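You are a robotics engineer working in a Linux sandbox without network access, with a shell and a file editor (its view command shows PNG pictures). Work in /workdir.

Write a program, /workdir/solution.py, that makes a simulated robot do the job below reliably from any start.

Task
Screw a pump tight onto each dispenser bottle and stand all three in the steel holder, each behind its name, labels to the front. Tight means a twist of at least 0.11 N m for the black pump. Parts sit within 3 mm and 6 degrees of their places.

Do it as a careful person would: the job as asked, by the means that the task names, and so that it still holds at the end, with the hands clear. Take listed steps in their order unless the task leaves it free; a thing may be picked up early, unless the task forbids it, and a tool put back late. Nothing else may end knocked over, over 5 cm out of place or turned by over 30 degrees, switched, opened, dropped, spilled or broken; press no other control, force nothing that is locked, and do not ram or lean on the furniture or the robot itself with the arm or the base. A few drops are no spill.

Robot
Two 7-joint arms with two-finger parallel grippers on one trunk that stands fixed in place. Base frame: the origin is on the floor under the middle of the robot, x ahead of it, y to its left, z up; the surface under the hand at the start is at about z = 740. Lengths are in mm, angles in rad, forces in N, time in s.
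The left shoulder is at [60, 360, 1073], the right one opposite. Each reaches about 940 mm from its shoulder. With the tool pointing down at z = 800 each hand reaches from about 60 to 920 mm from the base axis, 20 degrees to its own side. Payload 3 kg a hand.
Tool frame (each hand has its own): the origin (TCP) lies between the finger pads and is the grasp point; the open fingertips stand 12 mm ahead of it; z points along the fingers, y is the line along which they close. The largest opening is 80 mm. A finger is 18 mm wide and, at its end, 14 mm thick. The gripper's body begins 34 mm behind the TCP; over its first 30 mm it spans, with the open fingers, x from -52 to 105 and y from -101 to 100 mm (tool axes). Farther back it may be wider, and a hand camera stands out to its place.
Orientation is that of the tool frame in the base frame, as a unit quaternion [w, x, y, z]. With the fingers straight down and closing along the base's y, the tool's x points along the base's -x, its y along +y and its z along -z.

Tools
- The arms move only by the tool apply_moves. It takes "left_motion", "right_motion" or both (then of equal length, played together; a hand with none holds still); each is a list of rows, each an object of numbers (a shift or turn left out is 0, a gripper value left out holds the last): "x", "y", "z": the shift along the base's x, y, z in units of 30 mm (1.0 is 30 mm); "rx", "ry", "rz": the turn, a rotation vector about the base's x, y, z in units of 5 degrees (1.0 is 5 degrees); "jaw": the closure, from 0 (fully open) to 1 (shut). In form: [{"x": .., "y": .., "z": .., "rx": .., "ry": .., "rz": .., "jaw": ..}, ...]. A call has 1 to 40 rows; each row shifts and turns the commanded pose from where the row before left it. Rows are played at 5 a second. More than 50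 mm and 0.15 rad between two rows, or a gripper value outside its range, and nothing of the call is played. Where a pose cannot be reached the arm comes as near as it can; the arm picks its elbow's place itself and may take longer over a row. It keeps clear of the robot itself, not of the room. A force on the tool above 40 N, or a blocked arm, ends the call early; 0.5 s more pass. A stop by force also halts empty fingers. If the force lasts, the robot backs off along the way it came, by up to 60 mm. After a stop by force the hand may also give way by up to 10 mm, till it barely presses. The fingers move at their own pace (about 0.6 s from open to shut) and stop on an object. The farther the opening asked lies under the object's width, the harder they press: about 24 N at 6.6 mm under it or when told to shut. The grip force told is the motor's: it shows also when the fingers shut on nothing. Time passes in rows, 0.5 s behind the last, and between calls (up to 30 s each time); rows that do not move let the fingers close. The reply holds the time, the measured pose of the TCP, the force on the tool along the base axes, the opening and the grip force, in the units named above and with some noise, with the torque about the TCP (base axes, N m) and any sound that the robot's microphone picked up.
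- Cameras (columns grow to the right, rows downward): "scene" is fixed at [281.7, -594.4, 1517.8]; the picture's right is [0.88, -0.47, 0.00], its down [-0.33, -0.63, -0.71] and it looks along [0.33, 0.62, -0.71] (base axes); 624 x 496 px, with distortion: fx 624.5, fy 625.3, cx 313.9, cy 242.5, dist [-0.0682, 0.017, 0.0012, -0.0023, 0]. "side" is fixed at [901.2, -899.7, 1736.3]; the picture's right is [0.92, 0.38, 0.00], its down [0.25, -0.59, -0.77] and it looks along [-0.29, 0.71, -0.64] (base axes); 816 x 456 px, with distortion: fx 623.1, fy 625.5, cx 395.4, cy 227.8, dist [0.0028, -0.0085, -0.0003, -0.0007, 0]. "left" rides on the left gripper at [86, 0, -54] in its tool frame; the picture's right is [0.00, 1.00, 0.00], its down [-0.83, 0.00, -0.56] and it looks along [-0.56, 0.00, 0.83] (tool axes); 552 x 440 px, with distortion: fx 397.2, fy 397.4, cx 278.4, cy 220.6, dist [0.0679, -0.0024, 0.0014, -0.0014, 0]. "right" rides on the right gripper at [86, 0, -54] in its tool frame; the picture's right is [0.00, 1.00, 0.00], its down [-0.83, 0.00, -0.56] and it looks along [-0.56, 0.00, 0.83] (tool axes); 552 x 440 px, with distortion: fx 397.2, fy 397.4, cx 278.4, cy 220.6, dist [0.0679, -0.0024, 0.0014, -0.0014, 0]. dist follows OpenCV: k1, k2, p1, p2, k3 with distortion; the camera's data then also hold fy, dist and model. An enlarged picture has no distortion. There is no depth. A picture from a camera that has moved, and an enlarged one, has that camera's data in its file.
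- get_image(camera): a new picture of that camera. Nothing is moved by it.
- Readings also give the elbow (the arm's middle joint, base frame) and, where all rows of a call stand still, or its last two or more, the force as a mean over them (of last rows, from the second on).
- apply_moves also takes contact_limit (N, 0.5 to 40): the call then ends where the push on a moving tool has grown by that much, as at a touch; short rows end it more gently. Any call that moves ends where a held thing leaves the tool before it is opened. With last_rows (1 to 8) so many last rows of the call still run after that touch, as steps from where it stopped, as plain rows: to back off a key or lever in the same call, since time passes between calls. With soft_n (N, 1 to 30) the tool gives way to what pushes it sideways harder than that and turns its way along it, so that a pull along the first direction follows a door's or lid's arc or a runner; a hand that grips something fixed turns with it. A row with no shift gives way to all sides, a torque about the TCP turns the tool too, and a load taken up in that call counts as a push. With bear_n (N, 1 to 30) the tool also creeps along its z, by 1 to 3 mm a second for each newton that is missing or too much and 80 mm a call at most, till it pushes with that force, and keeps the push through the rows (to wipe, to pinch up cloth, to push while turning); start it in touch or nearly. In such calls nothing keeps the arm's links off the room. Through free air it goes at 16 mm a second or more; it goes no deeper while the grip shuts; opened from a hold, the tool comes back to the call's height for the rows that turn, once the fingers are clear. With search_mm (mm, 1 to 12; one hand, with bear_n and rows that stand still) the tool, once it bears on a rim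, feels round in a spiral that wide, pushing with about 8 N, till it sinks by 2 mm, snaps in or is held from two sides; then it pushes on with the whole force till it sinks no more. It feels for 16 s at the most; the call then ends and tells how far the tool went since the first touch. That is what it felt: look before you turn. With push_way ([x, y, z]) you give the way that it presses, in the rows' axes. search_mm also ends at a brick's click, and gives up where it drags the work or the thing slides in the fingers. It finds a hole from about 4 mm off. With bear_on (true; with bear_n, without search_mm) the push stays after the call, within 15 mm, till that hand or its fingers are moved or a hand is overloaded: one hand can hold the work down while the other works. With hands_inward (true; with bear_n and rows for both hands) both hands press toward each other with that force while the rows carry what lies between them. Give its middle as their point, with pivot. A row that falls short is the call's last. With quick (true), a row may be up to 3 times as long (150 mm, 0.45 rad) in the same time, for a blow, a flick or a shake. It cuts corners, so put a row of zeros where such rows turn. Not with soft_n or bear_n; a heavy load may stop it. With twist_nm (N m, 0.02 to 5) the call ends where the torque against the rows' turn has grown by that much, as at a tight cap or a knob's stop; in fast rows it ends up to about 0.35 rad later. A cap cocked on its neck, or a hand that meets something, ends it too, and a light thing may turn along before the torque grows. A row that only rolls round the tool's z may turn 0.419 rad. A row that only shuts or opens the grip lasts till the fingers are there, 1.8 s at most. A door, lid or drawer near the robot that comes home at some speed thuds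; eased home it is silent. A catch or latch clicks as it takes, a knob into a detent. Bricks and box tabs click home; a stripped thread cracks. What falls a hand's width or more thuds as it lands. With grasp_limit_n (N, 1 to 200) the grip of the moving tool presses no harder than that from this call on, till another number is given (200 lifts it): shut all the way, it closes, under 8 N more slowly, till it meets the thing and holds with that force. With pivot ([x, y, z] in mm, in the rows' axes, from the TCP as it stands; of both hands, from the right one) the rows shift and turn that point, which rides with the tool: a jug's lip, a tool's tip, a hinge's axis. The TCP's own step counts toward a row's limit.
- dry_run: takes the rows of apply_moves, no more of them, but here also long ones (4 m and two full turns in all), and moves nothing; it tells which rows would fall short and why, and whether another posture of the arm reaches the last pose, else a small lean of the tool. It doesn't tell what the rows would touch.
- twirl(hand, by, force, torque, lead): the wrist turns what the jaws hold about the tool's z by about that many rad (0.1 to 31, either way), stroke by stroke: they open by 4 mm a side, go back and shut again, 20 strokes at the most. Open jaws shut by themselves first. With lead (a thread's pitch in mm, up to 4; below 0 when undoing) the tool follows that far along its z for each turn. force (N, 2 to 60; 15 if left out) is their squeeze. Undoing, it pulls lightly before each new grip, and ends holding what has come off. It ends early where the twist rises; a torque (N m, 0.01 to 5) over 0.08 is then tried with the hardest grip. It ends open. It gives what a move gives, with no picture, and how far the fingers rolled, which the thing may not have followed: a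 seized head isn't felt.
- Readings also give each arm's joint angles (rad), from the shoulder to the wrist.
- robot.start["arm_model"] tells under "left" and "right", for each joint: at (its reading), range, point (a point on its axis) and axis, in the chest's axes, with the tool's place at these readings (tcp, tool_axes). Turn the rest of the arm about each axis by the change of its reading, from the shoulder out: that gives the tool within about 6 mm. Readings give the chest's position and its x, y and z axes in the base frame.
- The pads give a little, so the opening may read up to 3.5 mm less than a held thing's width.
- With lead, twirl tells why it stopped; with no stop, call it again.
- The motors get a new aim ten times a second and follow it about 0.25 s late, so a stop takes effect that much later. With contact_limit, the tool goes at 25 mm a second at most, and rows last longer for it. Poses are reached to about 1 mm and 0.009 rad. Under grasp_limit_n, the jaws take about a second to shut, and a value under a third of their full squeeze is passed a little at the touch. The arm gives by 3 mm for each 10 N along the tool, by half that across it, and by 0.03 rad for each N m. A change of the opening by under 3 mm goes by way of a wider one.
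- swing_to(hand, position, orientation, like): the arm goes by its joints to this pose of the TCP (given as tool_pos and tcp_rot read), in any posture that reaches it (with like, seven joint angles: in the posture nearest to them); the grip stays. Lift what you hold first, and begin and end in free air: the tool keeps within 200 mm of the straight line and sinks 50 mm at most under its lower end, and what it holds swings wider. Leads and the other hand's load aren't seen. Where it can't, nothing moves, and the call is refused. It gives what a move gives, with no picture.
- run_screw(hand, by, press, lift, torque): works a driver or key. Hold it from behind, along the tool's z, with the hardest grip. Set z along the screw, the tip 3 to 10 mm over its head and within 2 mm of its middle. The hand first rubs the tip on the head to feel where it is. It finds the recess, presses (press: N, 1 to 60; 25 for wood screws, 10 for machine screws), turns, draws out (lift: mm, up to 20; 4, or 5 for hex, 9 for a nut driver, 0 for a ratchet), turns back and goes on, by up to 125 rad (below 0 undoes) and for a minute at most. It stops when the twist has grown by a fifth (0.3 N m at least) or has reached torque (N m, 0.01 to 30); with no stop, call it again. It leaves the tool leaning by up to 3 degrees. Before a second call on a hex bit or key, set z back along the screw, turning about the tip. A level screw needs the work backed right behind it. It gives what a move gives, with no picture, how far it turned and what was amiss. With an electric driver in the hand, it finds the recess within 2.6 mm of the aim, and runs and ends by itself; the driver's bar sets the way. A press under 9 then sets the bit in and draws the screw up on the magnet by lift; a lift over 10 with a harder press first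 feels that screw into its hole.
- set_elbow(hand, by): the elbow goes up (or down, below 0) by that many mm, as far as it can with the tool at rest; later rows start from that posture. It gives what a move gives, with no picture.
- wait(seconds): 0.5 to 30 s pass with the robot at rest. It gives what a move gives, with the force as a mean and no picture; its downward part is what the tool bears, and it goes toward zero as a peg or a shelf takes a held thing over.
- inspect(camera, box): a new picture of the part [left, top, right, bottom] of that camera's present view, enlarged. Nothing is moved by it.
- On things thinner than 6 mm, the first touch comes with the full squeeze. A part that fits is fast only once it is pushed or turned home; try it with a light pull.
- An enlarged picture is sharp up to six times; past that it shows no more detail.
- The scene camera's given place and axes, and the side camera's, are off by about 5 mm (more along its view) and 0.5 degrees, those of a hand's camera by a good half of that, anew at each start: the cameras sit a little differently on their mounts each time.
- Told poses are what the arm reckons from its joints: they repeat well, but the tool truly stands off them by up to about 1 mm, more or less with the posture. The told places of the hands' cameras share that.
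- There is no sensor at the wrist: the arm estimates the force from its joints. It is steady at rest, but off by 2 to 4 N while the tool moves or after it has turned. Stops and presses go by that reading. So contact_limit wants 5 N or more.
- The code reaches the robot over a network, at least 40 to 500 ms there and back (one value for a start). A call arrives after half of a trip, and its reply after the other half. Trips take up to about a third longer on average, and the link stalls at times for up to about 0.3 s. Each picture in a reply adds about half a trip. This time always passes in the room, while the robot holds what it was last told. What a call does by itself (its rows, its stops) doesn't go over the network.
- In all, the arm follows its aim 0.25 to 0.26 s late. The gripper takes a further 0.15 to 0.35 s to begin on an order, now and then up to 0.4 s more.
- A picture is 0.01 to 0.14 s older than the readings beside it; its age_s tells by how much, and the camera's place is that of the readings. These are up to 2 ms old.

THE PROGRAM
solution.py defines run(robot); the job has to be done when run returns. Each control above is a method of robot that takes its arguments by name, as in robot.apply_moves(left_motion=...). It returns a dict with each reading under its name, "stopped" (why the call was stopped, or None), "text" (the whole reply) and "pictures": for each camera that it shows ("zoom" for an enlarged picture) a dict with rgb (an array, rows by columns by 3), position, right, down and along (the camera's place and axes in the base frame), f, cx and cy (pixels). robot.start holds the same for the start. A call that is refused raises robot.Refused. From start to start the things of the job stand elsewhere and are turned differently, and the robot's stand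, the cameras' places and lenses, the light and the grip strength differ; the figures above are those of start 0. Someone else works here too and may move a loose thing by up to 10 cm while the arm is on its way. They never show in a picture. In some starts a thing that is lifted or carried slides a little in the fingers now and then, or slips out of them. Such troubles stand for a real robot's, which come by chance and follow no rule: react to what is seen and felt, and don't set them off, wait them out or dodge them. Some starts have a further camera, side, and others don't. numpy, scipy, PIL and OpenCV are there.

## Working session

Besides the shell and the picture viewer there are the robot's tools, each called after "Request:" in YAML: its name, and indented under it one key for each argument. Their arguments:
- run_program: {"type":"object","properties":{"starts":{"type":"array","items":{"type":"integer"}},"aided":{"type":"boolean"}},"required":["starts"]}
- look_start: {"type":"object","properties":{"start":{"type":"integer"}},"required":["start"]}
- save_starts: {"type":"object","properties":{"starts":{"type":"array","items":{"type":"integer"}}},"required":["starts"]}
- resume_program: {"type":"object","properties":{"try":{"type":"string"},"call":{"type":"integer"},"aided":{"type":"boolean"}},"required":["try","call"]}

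Start 0 reads:
time_s: 0.0
left_tool_pos: [512.2, 293.3, 1108.0]
left_tcp_rot: [-0.001, 0.001, 1.0, 0.0]
left_force: [0.0, 0.0, 0.0]
left_torque: [0.0, 0.0, 0.0]
left_grip_width: 80.1
left_grip_force: 0.1
left_joint angles: [0.049, -0.3, 0.089, 2.297, 0.03, 1.145, 0.12]
left_elbow: [45.0, 352.9, 1398.9]
right_tool_pos: [541.6, -180.1, 1074.2]
right_tcp_rot: [0.001, 0.0, 1.0, 0.0]
right_force: [0.0, 0.0, 0.0]
right_torque: [0.0, 0.0, 0.0]
right_grip_width: 80.1
right_grip_force: 0.2
right_joint angles: [0.262, -0.101, 0.094, 2.18, 0.01, 1.061, 0.349]
right_elbow: [106.1, -340.3, 1396.0]
chest position: [-0.1, -0.1, 1072.9]
chest axes: [[1.0, -0.0002, 0.0], [0.0002, 1.0, 0.0], [0.0, 0.0, 1.0]]
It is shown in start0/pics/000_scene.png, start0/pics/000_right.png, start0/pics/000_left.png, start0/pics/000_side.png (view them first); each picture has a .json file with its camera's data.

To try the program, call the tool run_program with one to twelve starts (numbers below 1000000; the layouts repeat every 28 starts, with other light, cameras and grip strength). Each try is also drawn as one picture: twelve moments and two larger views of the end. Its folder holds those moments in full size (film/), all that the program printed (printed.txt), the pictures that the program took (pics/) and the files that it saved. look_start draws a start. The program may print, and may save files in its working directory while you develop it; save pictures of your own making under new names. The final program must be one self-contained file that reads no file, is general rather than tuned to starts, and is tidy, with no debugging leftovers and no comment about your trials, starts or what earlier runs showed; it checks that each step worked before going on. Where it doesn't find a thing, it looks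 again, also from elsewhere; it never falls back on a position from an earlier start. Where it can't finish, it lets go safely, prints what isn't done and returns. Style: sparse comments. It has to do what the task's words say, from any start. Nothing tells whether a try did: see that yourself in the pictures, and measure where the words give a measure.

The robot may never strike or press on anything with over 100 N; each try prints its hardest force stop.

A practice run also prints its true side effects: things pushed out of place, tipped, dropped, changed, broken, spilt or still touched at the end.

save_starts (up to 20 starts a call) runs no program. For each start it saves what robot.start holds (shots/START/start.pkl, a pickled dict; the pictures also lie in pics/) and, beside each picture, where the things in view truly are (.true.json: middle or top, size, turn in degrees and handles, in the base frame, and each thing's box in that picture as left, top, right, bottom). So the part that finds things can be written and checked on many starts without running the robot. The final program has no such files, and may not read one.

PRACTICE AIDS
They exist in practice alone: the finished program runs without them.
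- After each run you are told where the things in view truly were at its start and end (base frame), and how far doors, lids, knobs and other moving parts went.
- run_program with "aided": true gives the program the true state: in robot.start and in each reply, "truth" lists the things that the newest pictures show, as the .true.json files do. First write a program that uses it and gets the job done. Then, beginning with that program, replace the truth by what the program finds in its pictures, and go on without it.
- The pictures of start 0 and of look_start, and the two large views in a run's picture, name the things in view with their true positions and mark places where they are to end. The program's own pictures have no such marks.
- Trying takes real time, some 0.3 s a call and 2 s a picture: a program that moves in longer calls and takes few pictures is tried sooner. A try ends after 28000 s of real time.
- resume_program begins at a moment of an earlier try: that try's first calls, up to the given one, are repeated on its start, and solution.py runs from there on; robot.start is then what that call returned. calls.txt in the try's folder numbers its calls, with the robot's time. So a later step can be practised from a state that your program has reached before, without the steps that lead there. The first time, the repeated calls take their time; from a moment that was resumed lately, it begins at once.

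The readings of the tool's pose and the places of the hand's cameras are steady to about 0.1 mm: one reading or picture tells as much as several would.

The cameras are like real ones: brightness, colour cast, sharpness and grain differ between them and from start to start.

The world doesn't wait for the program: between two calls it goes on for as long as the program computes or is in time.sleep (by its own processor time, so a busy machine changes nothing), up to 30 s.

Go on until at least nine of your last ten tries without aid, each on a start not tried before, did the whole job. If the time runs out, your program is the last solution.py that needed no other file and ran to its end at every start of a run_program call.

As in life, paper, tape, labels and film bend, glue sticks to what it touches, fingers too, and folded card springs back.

```bash
cd /workdir; ls -laR . | head -50; for f in start0/pics/*.json; do echo $f; cat $f; echo; done; nproc; free -g; python3 -V
```

```text
.:
total 16
drwxr-xr-x  4 agent agent 4096 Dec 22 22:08 .
drwxr-xr-x 22 root  root  4096 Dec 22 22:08 ..
drwxr-xr-x  2 agent agent 4096 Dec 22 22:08 pics
drwxr-xr-x  3 agent agent 4096 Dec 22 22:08 start0

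./pics:
total 8
drwxr-xr-x 2 agent agent 4096 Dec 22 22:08 .
drwxr-xr-x 4 agent agent 4096 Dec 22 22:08 ..

./start0:
total 12
drwxr-xr-x 3 agent agent 4096 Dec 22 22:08 .
drwxr-xr-x 4 agent agent 4096 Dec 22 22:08 ..
drwxr-xr-x 2 agent agent 4096 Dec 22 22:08 pics

./start0/pics:
total 1488
drwxr-xr-x 2 agent agent   4096 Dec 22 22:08 .
drwxr-xr-x 3 agent agent   4096 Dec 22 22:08 ..
-rw-r--r-- 1 agent agent    273 Jan  1  1970 000_left.json
-rw-r--r-- 1 agent agent 277318 Jan  1  1970 000_left.png
-rw-r--r-- 1 agent agent    273 Jan  1  1970 000_right.json
-rw-r--r-- 1 agent agent 325678 Jan  1  1970 000_right.png
-rw-r--r-- 1 agent agent    275 Jan  1  1970 000_scene.json
-rw-r--r-- 1 agent agent 381474 Jan  1  1970 000_scene.png
-rw-r--r-- 1 agent agent    274 Jan  1  1970 000_side.json
-rw-r--r-- 1 agent agent 507685 Jan  1  1970 000_side.png
start0/pics/000_left.json
{"position": [426.4, 293.6, 1162.4], "right": [0.0012, 1.0, 0.0002], "down": [0.8275, -0.0011, 0.5614], "along": [0.5614, -0.0006, -0.8276], "f": 397.2, "cx": 278.4, "cy": 220.6, "fy": 397.4, "dist": [0.0679, -0.0024, 0.0014, -0.0014, 0], "model": "radial", "age_s": 0.035}
start0/pics/000_right.json
{"position": [456.0, -180.2, 1128.0], "right": [-0.0005, 1.0, 0.0003], "down": [0.8259, 0.0003, 0.5639], "along": [0.5639, 0.0005, -0.8259], "f": 397.2, "cx": 278.4, "cy": 220.6, "fy": 397.4, "dist": [0.0679, -0.0024, 0.0014, -0.0014, 0], "model": "radial", "age_s": 0.037}
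start0/pics/000_scene.json
{"position": [281.7, -594.4, 1517.8], "right": [0.8845, -0.4665, 0.0], "down": [-0.3306, -0.6268, -0.7056], "along": [0.3291, 0.6241, -0.7087], "f": 624.5, "cx": 313.9, "cy": 242.5, "fy": 625.3, "dist": [-0.0682, 0.017, 0.0012, -0.0023, 0], "model": "radial", "age_s": 0.099}
start0/pics/000_side.json
{"position": [901.2, -899.7, 1736.3], "right": [0.9234, 0.3839, 0.0], "down": [0.2459, -0.5916, -0.7678], "along": [-0.2947, 0.709, -0.6407], "f": 623.1, "cx": 395.4, "cy": 227.8, "fy": 625.5, "dist": [0.0028, -0.0085, -0.0003, -0.0007, 0], "model": "radial", "age_s": 0.07}
2
               total        used        free      shared  buff/cache   available
Mem:               3           0           3           0           0           3
Swap:              0           0           0
Python 3.13.15
```

View /workdir/start0/pics/000_scene.png

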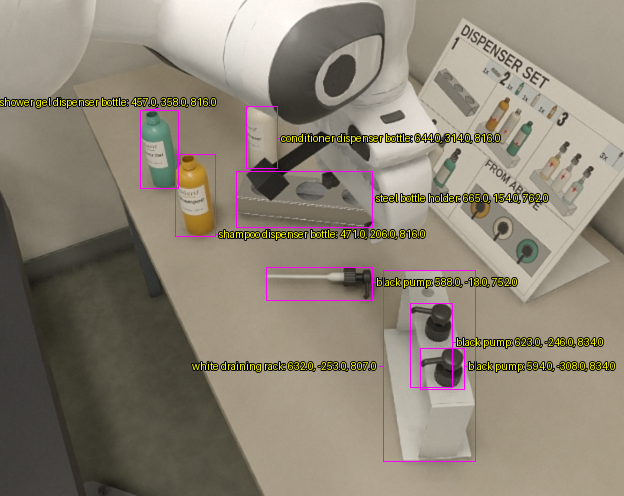

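View /workdir/start0/pics/000_right.png

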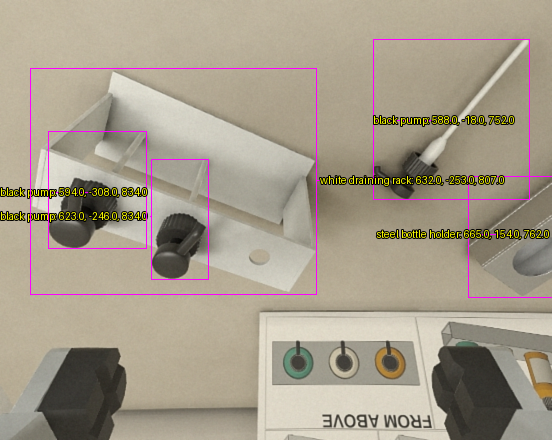

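View /workdir/start0/pics/000_left.png

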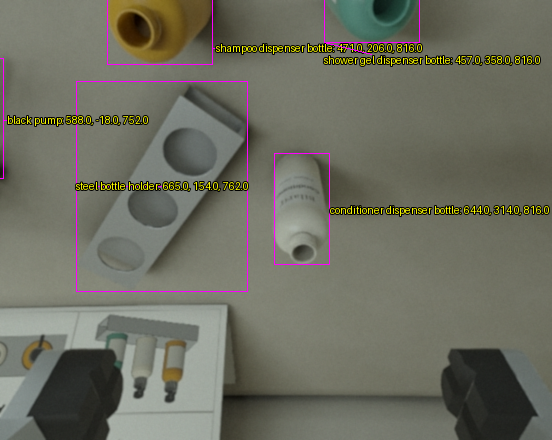

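View /workdir/start0/pics/000_side.png

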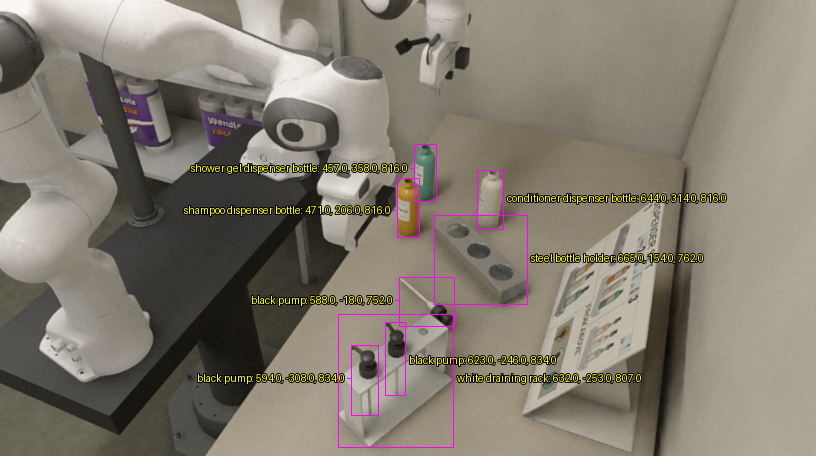

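Request:
save_starts:
  starts: [0,1,2,3,4,5,6,7,8,9,10,11,12,13]

```text
shots/0: start.pkl, pics/000_scene.true.json, pics/000_right.true.json, pics/000_left.true.json, pics/000_side.true.json
shots/1: start.pkl, pics/000_scene.true.json, pics/000_right.true.json, pics/000_left.true.json, pics/000_side.true.json
shots/2: start.pkl, pics/000_scene.true.json, pics/000_right.true.json, pics/000_left.true.json, pics/000_side.true.json
shots/3: start.pkl, pics/000_scene.true.json, pics/000_right.true.json, pics/000_left.true.json, pics/000_side.true.json
shots/4: start.pkl, pics/000_scene.true.json, pics/000_right.true.json, pics/000_left.true.json, pics/000_side.true.json
shots/5: start.pkl, pics/000_scene.true.json, pics/000_right.true.json, pics/000_left.true.json, pics/000_side.true.json
shots/6: start.pkl, pics/000_scene.true.json, pics/000_right.true.json, pics/000_left.true.json, pics/000_side.true.json
shots/7: start.pkl, pics/000_scene.true.json, pics/000_right.true.json, pics/000_left.true.json, pics/000_side.true.json
shots/8: start.pkl, pics/000_scene.true.json, pics/000_right.true.json, pics/000_left.true.json, pics/000_side.true.json
shots/9: start.pkl, pics/000_scene.true.json, pics/000_right.true.json, pics/000_left.true.json, pics/000_side.true.json
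shots/10: start.pkl, pics/000_scene.true.json, pics/000_right.true.json, pics/000_left.true.json, pics/000_side.true.json
shots/11: start.pkl, pics/000_scene.true.json, pics/000_right.true.json, pics/000_left.true.json, pics/000_side.true.json
shots/12: start.pkl, pics/000_scene.true.json, pics/000_right.true.json, pics/000_left.true.json, pics/000_side.true.json
shots/13: start.pkl, pics/000_scene.true.json, pics/000_right.true.json, pics/000_left.true.json, pics/000_side.true.json
```

Request:
look_start:
  start: 1

```text
time_s: 0.0
left_tool_pos: [562.2, 290.7, 1064.4]
left_tcp_rot: [0.0, 0.001, 1.0, 0.0]
left_force: [0.0, 0.0, 0.0]
left_torque: [0.0, 0.0, 0.0]
left_grip_width: 80.0
left_grip_force: 0.1
left_joint angles: [0.079, -0.112, 0.056, 2.218, 0.007, 1.037, 0.131]
left_elbow: [106.0, 351.9, 1396.0]
right_tool_pos: [584.8, -189.4, 1123.9]
right_tcp_rot: [0.0, 0.0, 1.0, 0.0]
right_force: [0.0, 0.0, 0.0]
right_torque: [0.0, 0.0, 0.0]
right_grip_width: 80.0
right_grip_force: 0.1
right_joint angles: [0.237, -0.021, 0.077, 1.957, 0.002, 1.206, 0.314]
right_elbow: [131.9, -336.2, 1390.8]
chest position: [0.0, -0.1, 1072.9]
chest axes: [[1.0, -0.0002, 0.0], [0.0002, 1.0, 0.0], [0.0, 0.0, 1.0]]
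pictures: runs/002_start1/pics/000_scene.png, runs/002_start1/pics/000_right.png, runs/002_start1/pics/000_left.png, runs/002_start1/pics/000_side.png
```

Request:
save_starts:
  starts: [14,15,16,17,18,19,20,21,22,23,24,25,26,27]

```text
shots/14: start.pkl, pics/000_scene.true.json, pics/000_right.true.json, pics/000_left.true.json, pics/000_side.true.json
shots/15: start.pkl, pics/000_scene.true.json, pics/000_right.true.json, pics/000_left.true.json, pics/000_side.true.json
shots/16: start.pkl, pics/000_scene.true.json, pics/000_right.true.json, pics/000_left.true.json, pics/000_side.true.json
shots/17: start.pkl, pics/000_scene.true.json, pics/000_right.true.json, pics/000_left.true.json, pics/000_side.true.json
shots/18: start.pkl, pics/000_scene.true.json, pics/000_right.true.json, pics/000_left.true.json, pics/000_side.true.json
shots/19: start.pkl, pics/000_scene.true.json, pics/000_right.true.json, pics/000_left.true.json, pics/000_side.true.json
shots/20: start.pkl, pics/000_scene.true.json, pics/000_right.true.json, pics/000_left.true.json, pics/000_side.true.json
shots/21: start.pkl, pics/000_scene.true.json, pics/000_right.true.json, pics/000_left.true.json, pics/000_side.true.json
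shots/22: start.pkl, pics/000_scene.true.json, pics/000_right.true.json, pics/000_left.true.json, pics/000_side.true.json
shots/23: start.pkl, pics/000_scene.true.json, pics/000_right.true.json, pics/000_left.true.json, pics/000_side.true.json
shots/24: start.pkl, pics/000_scene.true.json, pics/000_right.true.json, pics/000_left.true.json, pics/000_side.true.json
shots/25: start.pkl, pics/000_scene.true.json, pics/000_right.true.json, pics/000_left.true.json, pics/000_side.true.json
shots/26: start.pkl, pics/000_scene.true.json, pics/000_right.true.json, pics/000_left.true.json, pics/000_side.true.json
shots/27: start.pkl, pics/000_scene.true.json, pics/000_right.true.json, pics/000_left.true.json, pics/000_side.true.json
```

```bash
cd /workdir; cat shots/0/pics/000_scene.true.json; echo; python3 -c "
import pickle,pprint
d=pickle.load(open('shots/0/start.pkl','rb'))
for k,v in d.items():
    if k=='pictures':
        for c,p in v.items(): print(c,{a:(b if a!='rgb' else b.shape) for a,b in p.items()})
    else: print(k); pprint.pprint(v,width=200)
"; pip list 2>/dev/null
```

```text
{"time_s": 0.0, "things": [{"name": "steel bottle holder", "centre": [665.0, 154.0, 762.0], "size": [256.0, 72.0, 45.0], "yaw": 143.0, "tilt": 0, "foot_top_z": [740.0, 785.0], "box": [236, 171, 372, 227]}, {"name": "shampoo dispenser bottle", "centre": [471.0, 206.0, 816.0], "size": [52.0, 52.0, 152.0], "yaw": -35.0, "tilt": 0, "foot_top_z": [740.0, 892.0], "box": [175, 154, 215, 236]}, {"name": "conditioner dispenser bottle", "centre": [644.0, 314.0, 816.0], "size": [52.0, 52.0, 152.0], "yaw": -80.0, "tilt": 0, "foot_top_z": [740.0, 892.0], "box": [246, 106, 277, 168]}, {"name": "shower gel dispenser bottle", "centre": [457.0, 358.0, 816.0], "size": [52.0, 52.0, 152.0], "yaw": -55.0, "tilt":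 0, "foot_top_z": [740.0, 892.0], "box": [140, 110, 178, 188]}, {"name": "black pump", "centre": [588.0, -18.0, 752.0], "size": [32.0, 54.0, 169.0], "yaw": 61.0, "tilt": 90, "foot_top_z": [727.0, 776.0], "box": [266, 267, 372, 300]}, {"name": "black pump", "centre": [623.0, -246.0, 834.0], "size": [32.0, 54.0, 169.0], "yaw": -130.0, "tilt": 0, "foot_top_z": [750.0, 919.0], "box": [410, 303, 452, 387]}, {"name": "black pump", "centre": [594.0, -308.0, 834.0], "size": [32.0, 54.0, 169.0], "yaw": -110.0, "tilt": 0, "foot_top_z": [750.0, 919.0], "box": [420, 348, 464, 389]}, {"name": "white draining rack", "centre": [632.0, -253.0, 807.0], "size": [210.0, 90.0, 135.0], "yaw": -115.0, "tilt": 0, "foot_top_z": [740.0, 875.0], "box": [383, 270, 475, 461]}]}
stopped
None
text
('time_s: 0.0\n'
 'left_tool_pos: [512.2, 293.3, 1108.0]\n'
 'left_tcp_rot: [-0.001, 0.001, 1.0, 0.0]\n'
 'left_force: [0.0, 0.0, 0.0]\n'
 'left_torque: [0.0, 0.0, 0.0]\n'
 'left_grip_width: 80.1\n'
 'left_grip_force: 0.1\n'
 'left_joint angles: [0.049, -0.3, 0.089, 2.297, 0.03, 1.145, 0.12]\n'
 'left_elbow: [45.0, 352.9, 1398.9]\n'
 'right_tool_pos: [541.6, -180.1, 1074.2]\n'
 'right_tcp_rot: [0.001, 0.0, 1.0, 0.0]\n'
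 'right_force: [0.0, 0.0, 0.0]\n'
 'right_torque: [0.0, 0.0, 0.0]\n'
 'right_grip_width: 80.1\n'
 'right_grip_force: 0.2\n'
 'right_joint angles: [0.262, -0.101, 0.094, 2.18, 0.01, 1.061, 0.349]\n'
 'right_elbow: [106.1, -340.3, 1396.0]\n'
 'chest position: [-0.1, -0.1, 1072.9]\n'
 'chest axes: [[1.0, -0.0002, 0.0], [0.0002, 1.0, 0.0], [0.0, 0.0, 1.0]]')
time_s
0.0
left_tool_pos
[512.2, 293.3, 1108.0]
left_tcp_rot
[-0.001, 0.001, 1.0, 0.0]
left_force
[0.0, 0.0, 0.0]
left_torque
[0.0, 0.0, 0.0]
left_grip_width
80.1
left_grip_force
0.1
left_joint angles
[0.049, -0.3, 0.089, 2.297, 0.03, 1.145, 0.12]
left_elbow
[45.0, 352.9, 1398.9]
right_tool_pos
[541.6, -180.1, 1074.2]
right_tcp_rot
[0.001, 0.0, 1.0, 0.0]
right_force
[0.0, 0.0, 0.0]
right_torque
[0.0, 0.0, 0.0]
right_grip_width
80.1
right_grip_force
0.2
right_joint angles
[0.262, -0.101, 0.094, 2.18, 0.01, 1.061, 0.349]
right_elbow
[106.1, -340.3, 1396.0]
chest position
[-0.1, -0.1, 1072.9]
chest axes
[[1.0, -0.0002, 0.0], [0.0002, 1.0, 0.0], [0.0, 0.0, 1.0]]
scene {'position': array([ 281.7, -594.4, 1517.8]), 'right': array([ 0.8845, -0.4665,  0.    ]), 'down': array([-0.3306, -0.6268, -0.7056]), 'along': array([ 0.3291,  0.6241, -0.7087]), 'f': 624.5, 'cx': 313.9, 'cy': 242.5, 'fy': 625.3, 'dist': array([-0.0682,  0.017 ,  0.0012, -0.0023,  0.    ]), 'model': 'radial', 'age_s': 0.099, 'rgb': (496, 624, 3)}
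right {'position': array([ 456. , -180.2, 1128. ]), 'right': array([-5.e-04,  1.e+00,  3.e-04]), 'down': array([8.259e-01, 3.000e-04, 5.639e-01]), 'along': array([ 5.639e-01,  5.000e-04, -8.259e-01]), 'f': 397.2, 'cx': 278.4, 'cy': 220.6, 'fy': 397.4, 'dist': array([ 0.0679, -0.0024,  0.0014, -0.0014,  0.    ]), 'model': 'radial', 'age_s': 0.037, 'rgb': (440, 552, 3)}
left {'position': array([ 426.4,  293.6, 1162.4]), 'right': array([1.2e-03, 1.0e+00, 2.0e-04]), 'down': array([ 0.8275, -0.0011,  0.5614]), 'along': array([ 5.614e-01, -6.000e-04, -8.276e-01]), 'f': 397.2, 'cx': 278.4, 'cy': 220.6, 'fy': 397.4, 'dist': array([ 0.0679, -0.0024,  0.0014, -0.0014,  0.    ]), 'model': 'radial', 'age_s': 0.035, 'rgb': (440, 552, 3)}
side {'position': array([ 901.2, -899.7, 1736.3]), 'right': array([0.9234, 0.3839, 0.    ]), 'down': array([ 0.2459, -0.5916, -0.7678]), 'along': array([-0.2947,  0.709 , -0.6407]), 'f': 623.1, 'cx': 395.4, 'cy': 227.8, 'fy': 625.5, 'dist': array([ 0.0028, -0.0085, -0.0003, -0.0007,  0.    ]), 'model': 'radial', 'age_s': 0.07, 'rgb': (456, 816, 3)}
arm_model
{'left': {'at': [0.04835, -0.30002, 0.08954, 2.2972, 0.0295, 1.14459, 0.12043],
          'axis': [[0.0, 0.0, -1.0], [0.0483, 0.9988, 0.0], [0.2952, -0.0143, -0.9553], [0.1334, 0.9907, 0.0264], [-0.9033, 0.1106, 0.4145], [0.1213, 0.9926, -0.0004], [0.0011, 0.0003, 1.0]],
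          'point': [[60.0, 360.0, 0.0], [60.0, 360.0, 0.0], [-33.3, 364.5, 301.9], [44.8, 353.3, 326.2], [425.3, 304.4, 242.1], [425.3, 304.4, 242.1], [512.5, 293.6, 135.0]],
          'range': [[-2.86234, 2.86234], [-1.72788, 1.72788], [-2.86234, 2.86234], [0.10472, 3.03687], [-2.86234, 2.86234], [-0.57596, 3.12414], [-3.64774, 2.07694]],
          'slides': [False, False, False, False, False, False, False],
          'tcp': [512.4, 293.6, 35.0],
          'tool_axes': [[-1.0, 0.0012, 0.0011], [0.0012, 1.0, -0.0003], [-0.0011, -0.0003, -1.0]]},
 'right': {'at': [0.2611, -0.1014, 0.09407, 2.17939, 0.00995, 1.06168, 0.34924],
           'axis': [[0.0, 0.0, 1.0], [-0.2582, 0.9661, 0.0], [-0.0979, -0.0262, 0.9949], [-0.3474, 0.9377, -0.0095], [0.8211, 0.2993, -0.486], [-0.3429, 0.9394, -0.0009], [0.0018, -0.0003, -1.0]],
           'point': [[60.0, -360.0, 0.0], [60.0, -360.0, 0.0], [29.1, -368.3, 314.4], [106.0, -339.7, 322.7], [458.7, -210.2, 208.2], [458.7, -210.2, 208.2], [541.5, -180.0, 101.3]],
           'range': [[-2.86234, 2.86234], [-1.72788, 1.72788], [-2.86234, 2.86234], [0.10472, 3.03687], [-2.86234, 2.86234], [-0.57596, 3.12414], [-3.64774, 2.07694]],
           'slides': [False, False, False, False, False, False, False],
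           'tcp': [541.7, -180.1, 1.3],
           'tool_axes': [[-1.0, -0.0008, -0.0018], [-0.0008, 1.0, -0.0003], [0.0018, -0.0003, -1.0]]}}
```

```bash
cd /workdir; mkdir -p dev; cat > dev/truth.py <<'E'
import json,glob,pickle
def truth(s):
    out={}
    for f in sorted(glob.glob(f'/workdir/shots/{s}/pics/*.true.json')):
        for t in json.load(open(f))['things']:
            out[(t['name'],tuple(t['centre']))]=t
    return sorted(out.values(),key=lambda t:t['name'])
def start(s): return pickle.load(open(f'/workdir/shots/{s}/start.pkl','rb'))
if __name__=='__main__':
    for s in range(28):
        d=start(s)
        print('==',s,list(d['pictures']),d['left_tool_pos'],d['right_tool_pos'],d['pictures']['scene']['position'],d['chest position'])
        print('   ',' | '.join(f"{t['name'][:9]} {[int(x) for x in t['centre']]} {int(t['yaw'])}" + (f" T{t['tilt']}" if t['tilt'] else '') for t in truth(s)))
    import collections
    print(collections.Counter((t['name'],tuple(t['size']),tuple(t['foot_top_z'])) for s in range(28) for t in truth(s)))
E
python3 dev/truth.py
python3 -c "
import sys; sys.path.insert(0,'dev')
from truth import *
import numpy as np, cv2
for k in range(0,28,12):
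    ims=[start(s)['pictures']['scene']['rgb'] for s in range(k,min(28,k+12))]
    print([i.shape for i in ims])
    ims=[cv2.resize(i,(500,400)) for i in ims]
    while len(ims)%4: ims.append(ims[0]*0)
    cv2.imwrite(f'dev/m{k}.jpg',np.vstack([np.hstack(ims[i:i+4]) for i in range(0,len(ims),4)])[:,:,::-1])
"; python3 -c "import cv2,scipy,numpy;print(cv2.__version__,scipy.__version__,numpy.__version__)"
```

```text
== 0 ['scene', 'right', 'left', 'side'] [512.2, 293.3, 1108.0] [541.6, -180.1, 1074.2] [ 281.7 -594.4 1517.8] [-0.1, -0.1, 1072.9]
    black pum [588, -18, 752] 61 T90 | black pum [623, -246, 834] -130 | black pum [594, -308, 834] -110 | condition [644, 314, 816] -80 | shampoo d [471, 206, 816] -35 | shower ge [457, 358, 816] -55 | steel bot [665, 154, 762] 143 | white dra [632, -253, 807] -115
== 1 ['scene', 'right', 'left', 'side'] [562.2, 290.7, 1064.4] [584.8, -189.4, 1123.9] [ 152.2 -613.  1485.8] [0.0, -0.1, 1072.9]
    black pum [396, -111, 834] -77 | black pum [400, -171, 834] -102 | black pum [403, -240, 834] -82 | condition [575, 418, 816] -168 | leaflet [899, 114, 873] -87 | shampoo d [545, 232, 816] 4 | shower ge [430, 384, 816] -119 | steel bot [643, 67, 762] 50 | white dra [411, -173, 807] -87
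== 2 ['scene', 'right', 'left', 'side'] [538.2, 200.5, 1143.8] [602.6, -321.5, 1081.6] [  164.9 -1091.7  2203.8] [-0.0, -0.1, 1073.0]
    black pum [464, -188, 834] -88 | black pum [456, -247, 834] -113 | black pum [426, -382, 756] 174 T90 | condition [657, 317, 816] 78 | leaflet [834, -51, 873] -99 | shampoo d [589, 230, 816] -60 | shower ge [447, 323, 816] 149 | steel bot [531, 8, 762] 59 | white dra [466, -252, 807] -98
== 3 ['scene', 'right', 'left', 'side'] [488.5, 338.7, 1132.0] [656.9, -145.3, 1044.8] [ 156.   749.3 1490.4] [0.3, -0.1, 1073.1]
    black pum [543, -58, 834] -90 | black pum [532, -117, 834] -115 | black pum [532, -288, 752] -87 T90 | condition [719, 458, 816] -61 | leaflet [892, 168, 873] -93 | shampoo d [651, 300, 816] -14 | shower ge [460, 417, 816] -96 | steel bot [543, 137, 762] 135 | white dra [542, -122, 807] -100
== 4 ['scene', 'right', 'left', 'side'] [473.4, 200.7, 1078.2] [483.6, -232.7, 1085.5] [ 917.8 -691.2 1455.5] [0.1, -0.1, 1073.0]
    black pum [568, -182, 834] -92 | black pum [556, -241, 834] -117 | black pum [536, -379, 752] 69 T90 | condition [635, 416, 816] 119 | shampoo d [432, 233, 816] -31 | shower ge [532, 392, 816] 156 | steel bot [625, 95, 762] 68 | white dra [565, -246, 807] -102
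== 5 ['scene', 'right', 'left', 'side'] [534.3, 119.3, 1099.2] [476.0, -232.8, 1054.7] [ 874.9 -794.8 1447.5] [-0.1, -0.0, 1073.0]
    black pum [606, -236, 834] -58 | black pum [628, -292, 834] -83 | black pum [693, -390, 752] -12 T90 | condition [647, 302, 816] -116 | shampoo d [598, 211, 816] 74 | shower ge [425, 355, 816] 75 | steel bot [647, 27, 762] -115 | white dra [639, -290, 807] -68
== 6 ['scene', 'right', 'left', 'side'] [569.6, 353.9, 1137.2] [505.4, -125.3, 1152.0] [  78.5  689.6 1607.9] [-0.1, -0.0, 1073.0]
    black pum [479, 18, 834] -114 | black pum [446, -33, 834] -139 | black pum [408, -90, 834] -119 | condition [713, 500, 816] -118 | leaflet [865, 259, 873] -90 | shampoo d [557, 343, 816] 127 | shower ge [542, 482, 816] -144 | steel bot [606, 140, 762] -88 | white dra [453, -41, 807] -124
== 7 ['scene', 'right', 'left', 'side'] [569.2, 235.9, 1113.2] [595.1, -262.5, 1053.0] [ 307.4  577.2 1605.6] [0.0, -0.0, 1073.0]
    black pum [489, -206, 834] -89 | black pum [480, -265, 834] -114 | black pum [484, -389, 754] 116 T88 | condition [616, 301, 816] -71 | leaflet [803, 152, 873] -88 | shampoo d [492, 169, 816] -70 | shower ge [388, 288, 816] -54 | steel bot [464, 25, 762] 0 | white dra [490, -270, 807] -99
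== 8 ['scene', 'right', 'left', 'side'] [601.9, 213.0, 1070.3] [500.0, -272.7, 1117.7] [ -153.3 -1337.1  1793.3] [-0.1, 0.1, 1073.0]
    black pum [461, -148, 834] -111 | black pum [430, -200, 834] -136 | black pum [534, -398, 752] -78 T90 | condition [667, 266, 816] -140 | shampoo d [492, 257, 816] -68 | shower ge [419, 341, 816] 115 | steel bot [602, 56, 762] -36 | white dra [438, -208, 807] -121
== 9 ['scene', 'right', 'left', 'side'] [542.9, 181.8, 1152.5] [463.6, -315.0, 1059.3] [ 258.2  705.8 1493.1] [-0.1, -0.0, 1073.1]
    black pum [383, -215, 834] -72 | black pum [391, -275, 834] -97 | black pum [400, -432, 752] 85 T90 | condition [525, 242, 816] -84 | shampoo d [401, 253, 816] 91 | shower ge [365, 375, 816] 105 | steel bot [523, 68, 762] 42 | white dra [402, -277, 807] -82
== 10 ['scene', 'right', 'left', 'side'] [599.5, 238.7, 1120.6] [582.5, -241.5, 1072.1] [ 208.7  742.1 1555.5] [0.1, 0.2, 1072.9]
    black pum [384, -175, 834] -70 | black pum [394, -235, 834] -95 | black pum [406, -302, 834] -75 | condition [607, 384, 816] -155 | leaflet [769, 90, 873] -89 | shampoo d [456, 198, 816] 52 | shower ge [302, 431, 816] -18 | steel bot [421, 33, 762] -140 | white dra [405, -236, 807] -80
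== 11 ['scene', 'right', 'left', 'side'] [644.4, 108.7, 1150.1] [435.1, -286.1, 1092.1] [ 150.4 -830.7 1396.6] [0.1, 0.1, 1073.0]
    black pum [514, -269, 752] 133 T90 | black pum [478, -398, 834] -119 | black pum [460, -464, 834] -99 | condition [447, 253, 816] 60 | leaflet [814, -39, 873] -91 | shampoo d [531, 182, 816] 21 | shower ge [323, 244, 816] 10 | steel bot [497, -32, 762] 17 | white dra [487, -403, 807] -104
== 12 ['scene', 'right', 'left', 'side'] [583.5, 297.8, 1076.8] [581.6, -221.8, 1049.1] [ 372.4  780.5 1381.2] [-0.1, 0.0, 1072.8]
    black pum [631, -47, 752] 96 T90 | black pum [678, -246, 834] -68 | black pum [719, -301, 834] -48 | condition [770, 368, 816] -142 | shampoo d [542, 218, 816] -83 | shower ge [675, 427, 816] -92 | steel bot [678, 156, 762] -117 | white dra [688, -242, 807] -53
== 13 ['scene', 'right', 'left', 'side'] [553.1, 188.0, 1098.1] [451.8, -279.5, 1108.3] [  762.7 -1103.   1637.3] [-0.0, 0.1, 1073.1]
    black pum [527, -205, 834] -68 | black pum [540, -264, 834] -93 | black pum [578, -412, 752] 74 T90 | condition [678, 350, 816] -126 | leaflet [787, 60, 873] -91 | shampoo d [460, 239, 816] 141 | shower ge [427, 413, 816] -174 | steel bot [562, 39, 762] 89 | white dra [551, -264, 807] -78
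== 14 ['scene', 'right', 'left', 'side'] [623.0, 234.9, 1122.2] [524.4, -166.8, 1121.7] [ 319.3  784.1 1536.7] [-0.1, 0.1, 1072.9]
    black pum [603, -179, 834] -60 | black pum [624, -236, 834] -85 | black pum [672, -345, 752] -70 T90 | condition [692, 487, 816] 179 | leaflet [906, 162, 873] -93 | shampoo d [688, 146, 816] -33 | shower ge [591, 429, 816] -122 | steel bot [644, 25, 762] -15 | white dra [635, -235, 807] -70
== 15 ['scene', 'right', 'left', 'side'] [570.0, 286.9, 1113.5] [502.9, -194.3, 1098.1] [   7.6  666.  1502.8] [0.1, 0.0, 1073.2]
    black pum [331, -151, 834] -56 | black pum [356, -206, 834] -81 | black pum [408, -348, 752] 109 T90 | condition [551, 436, 816] 178 | leaflet [811, 113, 873] -89 | shampoo d [484, 258, 816] 52 | shower ge [475, 428, 816] -85 | steel bot [521, 20, 762] 152 | white dra [367, -204, 807] -66
== 16 ['scene', 'right', 'left', 'side'] [600.6, 245.0, 1106.3] [537.7, -250.9, 1151.4] [ 260.1  719.  1452.2] [-0.0, 0.0, 1072.9]
    black pum [557, -167, 834] -67 | black pum [570, -226, 834] -92 | black pum [607, -363, 752] 87 T90 | condition [595, 373, 816] -105 | leaflet [911, 148, 873] -97 | shampoo d [676, 164, 816] -141 | shower ge [430, 395, 816] -149 | steel bot [634, -21, 762] 13 | white dra [581, -226, 807] -77
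== 17 ['scene', 'right', 'left', 'side'] [539.0, 251.5, 1130.5] [499.4, -256.7, 1096.0] [ 244.7  720.7 1428.7] [0.0, -0.0, 1073.1]
    black pum [606, -181, 834] -101 | black pum [585, -238, 834] -126 | black pum [560, -302, 834] -106 | condition [703, 340, 816] -155 | shampoo d [569, 182, 816] 75 | shower ge [657, 235, 816] -47 | steel bot [723, 10, 762] -12 | white dra [594, -244, 807] -111
== 18 ['scene', 'right', 'left', 'side'] [649.8, 219.3, 1093.5] [623.3, -281.9, 1074.0] [ 300.7 -778.  1401.5] [0.2, -0.0, 1073.0]
    black pum [553, -140, 834] -63 | black pum [571, -198, 834] -88 | black pum [624, -298, 752] -44 T90 | condition [484, 270, 816] -86 | leaflet [851, 96, 873] -88 | shampoo d [591, 252, 816] -80 | shower ge [372, 380, 816] -108 | steel bot [595, 81, 762] -49 | white dra [582, -197, 807] -73
== 19 ['scene', 'right', 'left', 'side'] [572.9, 258.1, 1100.3] [473.4, -209.8, 1107.9] [ 426.7 -713.8 1533.8] [-0.1, -0.1, 1072.9]
    black pum [674, -188, 834] -44 | black pum [709, -237, 834] -69 | black pum [620, -420, 752] 85 T90 | condition [797, 360, 816] -137 | shampoo d [644, 213, 816] -49 | shower ge [642, 416, 816] -80 | steel bot [680, 2, 762] -28 | white dra [720, -233, 807] -54
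== 20 ['scene', 'right', 'left', 'side'] [524.3, 166.8, 1078.4] [548.8, -223.6, 1123.7] [ 232.   674.7 1570.6] [-0.2, 0.1, 1073.0]
    black pum [547, -152, 834] -85 | black pum [542, -212, 834] -110 | black pum [536, -281, 834] -90 | condition [694, 399, 816] 52 | leaflet [870, 121, 873] -82 | shampoo d [466, 237, 816] 167 | shower ge [471, 389, 816] 55 | steel bot [535, -2, 762] -21 | white dra [552, -216, 807] -95
== 21 ['scene', 'right', 'left', 'side'] [423.6, 390.3, 1118.8] [590.4, -71.5, 1128.3] [ 572.6  756.6 1648. ] [-0.1, 0.0, 1072.9]
    black pum [653, 103, 752] -78 T90 | black pum [601, -49, 834] -124 | black pum [578, -113, 834] -104 | condition [744, 489, 816] -101 | shampoo d [664, 333, 816] -67 | shower ge [541, 388, 816] 22 | steel bot [665, 237, 762] 0 | white dra [610, -55, 807] -109
== 22 ['scene', 'right', 'left', 'side'] [561.2, 166.8, 1079.6] [555.8, -327.4, 1051.3] [ 936.2 -703.7 1468. ] [-0.0, 0.0, 1073.0]
    black pum [589, -178, 834] -55 | black pum [615, -232, 834] -80 | black pum [697, -338, 752] -58 T90 | condition [789, 411, 816] -155 | shampoo d [690, 238, 816] 179 | shower ge [495, 346, 816] 61 | steel bot [693, -40, 762] 11 | white dra [625, -231, 807] -65
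== 23 ['scene', 'right', 'left', 'side'] [457.9, 263.1, 1152.2] [551.5, -142.9, 1119.2] [ 441.9  519.7 1674.8] [0.1, 0.2, 1073.0]
    black pum [676, -48, 752] -69 T90 | black pum [690, -283, 834] -85 | black pum [714, -348, 834] -65 | condition [660, 381, 816] -146 | shampoo d [528, 166, 816] 134 | shower ge [649, 279, 816] -48 | steel bot [764, 119, 762] 88 | white dra [701, -282, 807] -70
== 24 ['scene', 'right', 'left', 'side'] [575.5, 253.0, 1067.1] [564.3, -212.0, 1049.0] [ 208.2  727.1 1581.1] [0.1, -0.0, 1073.0]
    black pum [482, -56, 752] -115 T90 | black pum [444, -187, 834] -120 | black pum [425, -254, 834] -100 | condition [631, 423, 816] -141 | leaflet [918, 109, 873] -91 | shampoo d [530, 234, 816] 115 | shower ge [442, 295, 816] 40 | steel bot [593, 59, 762] 175 | white dra [453, -193, 807] -105
== 25 ['scene', 'right', 'left', 'side'] [532.9, 192.8, 1051.0] [570.9, -305.5, 1112.5] [ 292.6  813.6 1497.7] [0.1, 0.1, 1073.1]
    black pum [585, -221, 834] -116 | black pum [549, -270, 834] -141 | black pum [508, -325, 834] -121 | condition [593, 334, 816] -122 | shampoo d [493, 271, 816] -42 | shower ge [522, 457, 816] 96 | steel bot [529, 74, 762] -33 | white dra [556, -278, 807] -126
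== 26 ['scene', 'right', 'left', 'side'] [391.9, 359.3, 1121.4] [628.3, -46.9, 1047.3] [ 453.   818.4 1529. ] [0.1, 0.0, 1073.2]
    black pum [470, 111, 753] 79 T90 | black pum [500, -13, 834] -91 | black pum [516, -80, 834] -71 | condition [643, 466, 816] -158 | leaflet [848, 112, 873] -89 | shampoo d [431, 313, 816] -100 | shower ge [448, 439, 816] 42 | steel bot [576, 217, 762] 176 | white dra [511, -13, 807] -76
== 27 ['scene', 'right', 'left', 'side'] [588.8, 199.7, 1080.8] [625.7, -292.1, 1090.9] [ 134.8 -658.9 1434.9] [0.0, -0.1, 1073.1]
    black pum [523, -172, 834] -114 | black pum [489, -222, 834] -139 | black pum [451, -279, 834] -119 | condition [492, 415, 816] -87 | leaflet [779, -29, 873] -83 | shampoo d [467, 195, 816] 17 | shower ge [319, 416, 816] 165 | steel bot [493, 32, 762] 136 | white dra [497, -230, 807] -124
Counter({('black pump', (32.0, 54.0, 169.0), (750.0, 919.0)): 63, ('conditioner dispenser bottle', (52.0, 52.0, 152.0), (740.0, 892.0)): 28, ('shampoo dispenser bottle', (52.0, 52.0, 152.0), (740.0, 892.0)): 28, ('shower gel dispenser bottle', (52.0, 52.0, 152.0), (740.0, 892.0)): 28, ('steel bottle holder', (256.0, 72.0, 45.0), (740.0, 785.0)): 28, ('white draining rack', (210.0, 90.0, 135.0), (740.0, 875.0)): 28, ('black pump', (32.0, 54.0, 169.0), (727.0, 776.0)): 18, ('leaflet', (420.0, 193.0, 265.0), (740.0, 1005.0)): 16, ('black pump', (32.0, 54.0, 169.0), (731.0, 780.0)): 1, ('black pump', (32.0, 54.0, 169.0), (735.0, 774.0)): 1, ('black pump', (32.0, 54.0, 169.0), (732.0, 775.0)): 1})
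[(496, 624, 3), (496, 624, 3), (496, 624, 3), (496, 624, 3), (496, 624, 3), (496, 624, 3), (496, 624, 3), (496, 624, 3), (496, 624, 3), (496, 624, 3), (496, 624, 3), (496, 624, 3)]
[(496, 624, 3), (496, 624, 3), (496, 624, 3), (496, 624, 3), (496, 624, 3), (496, 624, 3), (496, 624, 3), (496, 624, 3), (496, 624, 3), (496, 624, 3), (496, 624, 3), (496, 624, 3)]
[(496, 624, 3), (496, 624, 3), (496, 624, 3), (496, 624, 3)]
4.12.0 1.16.1 2.3.5
```

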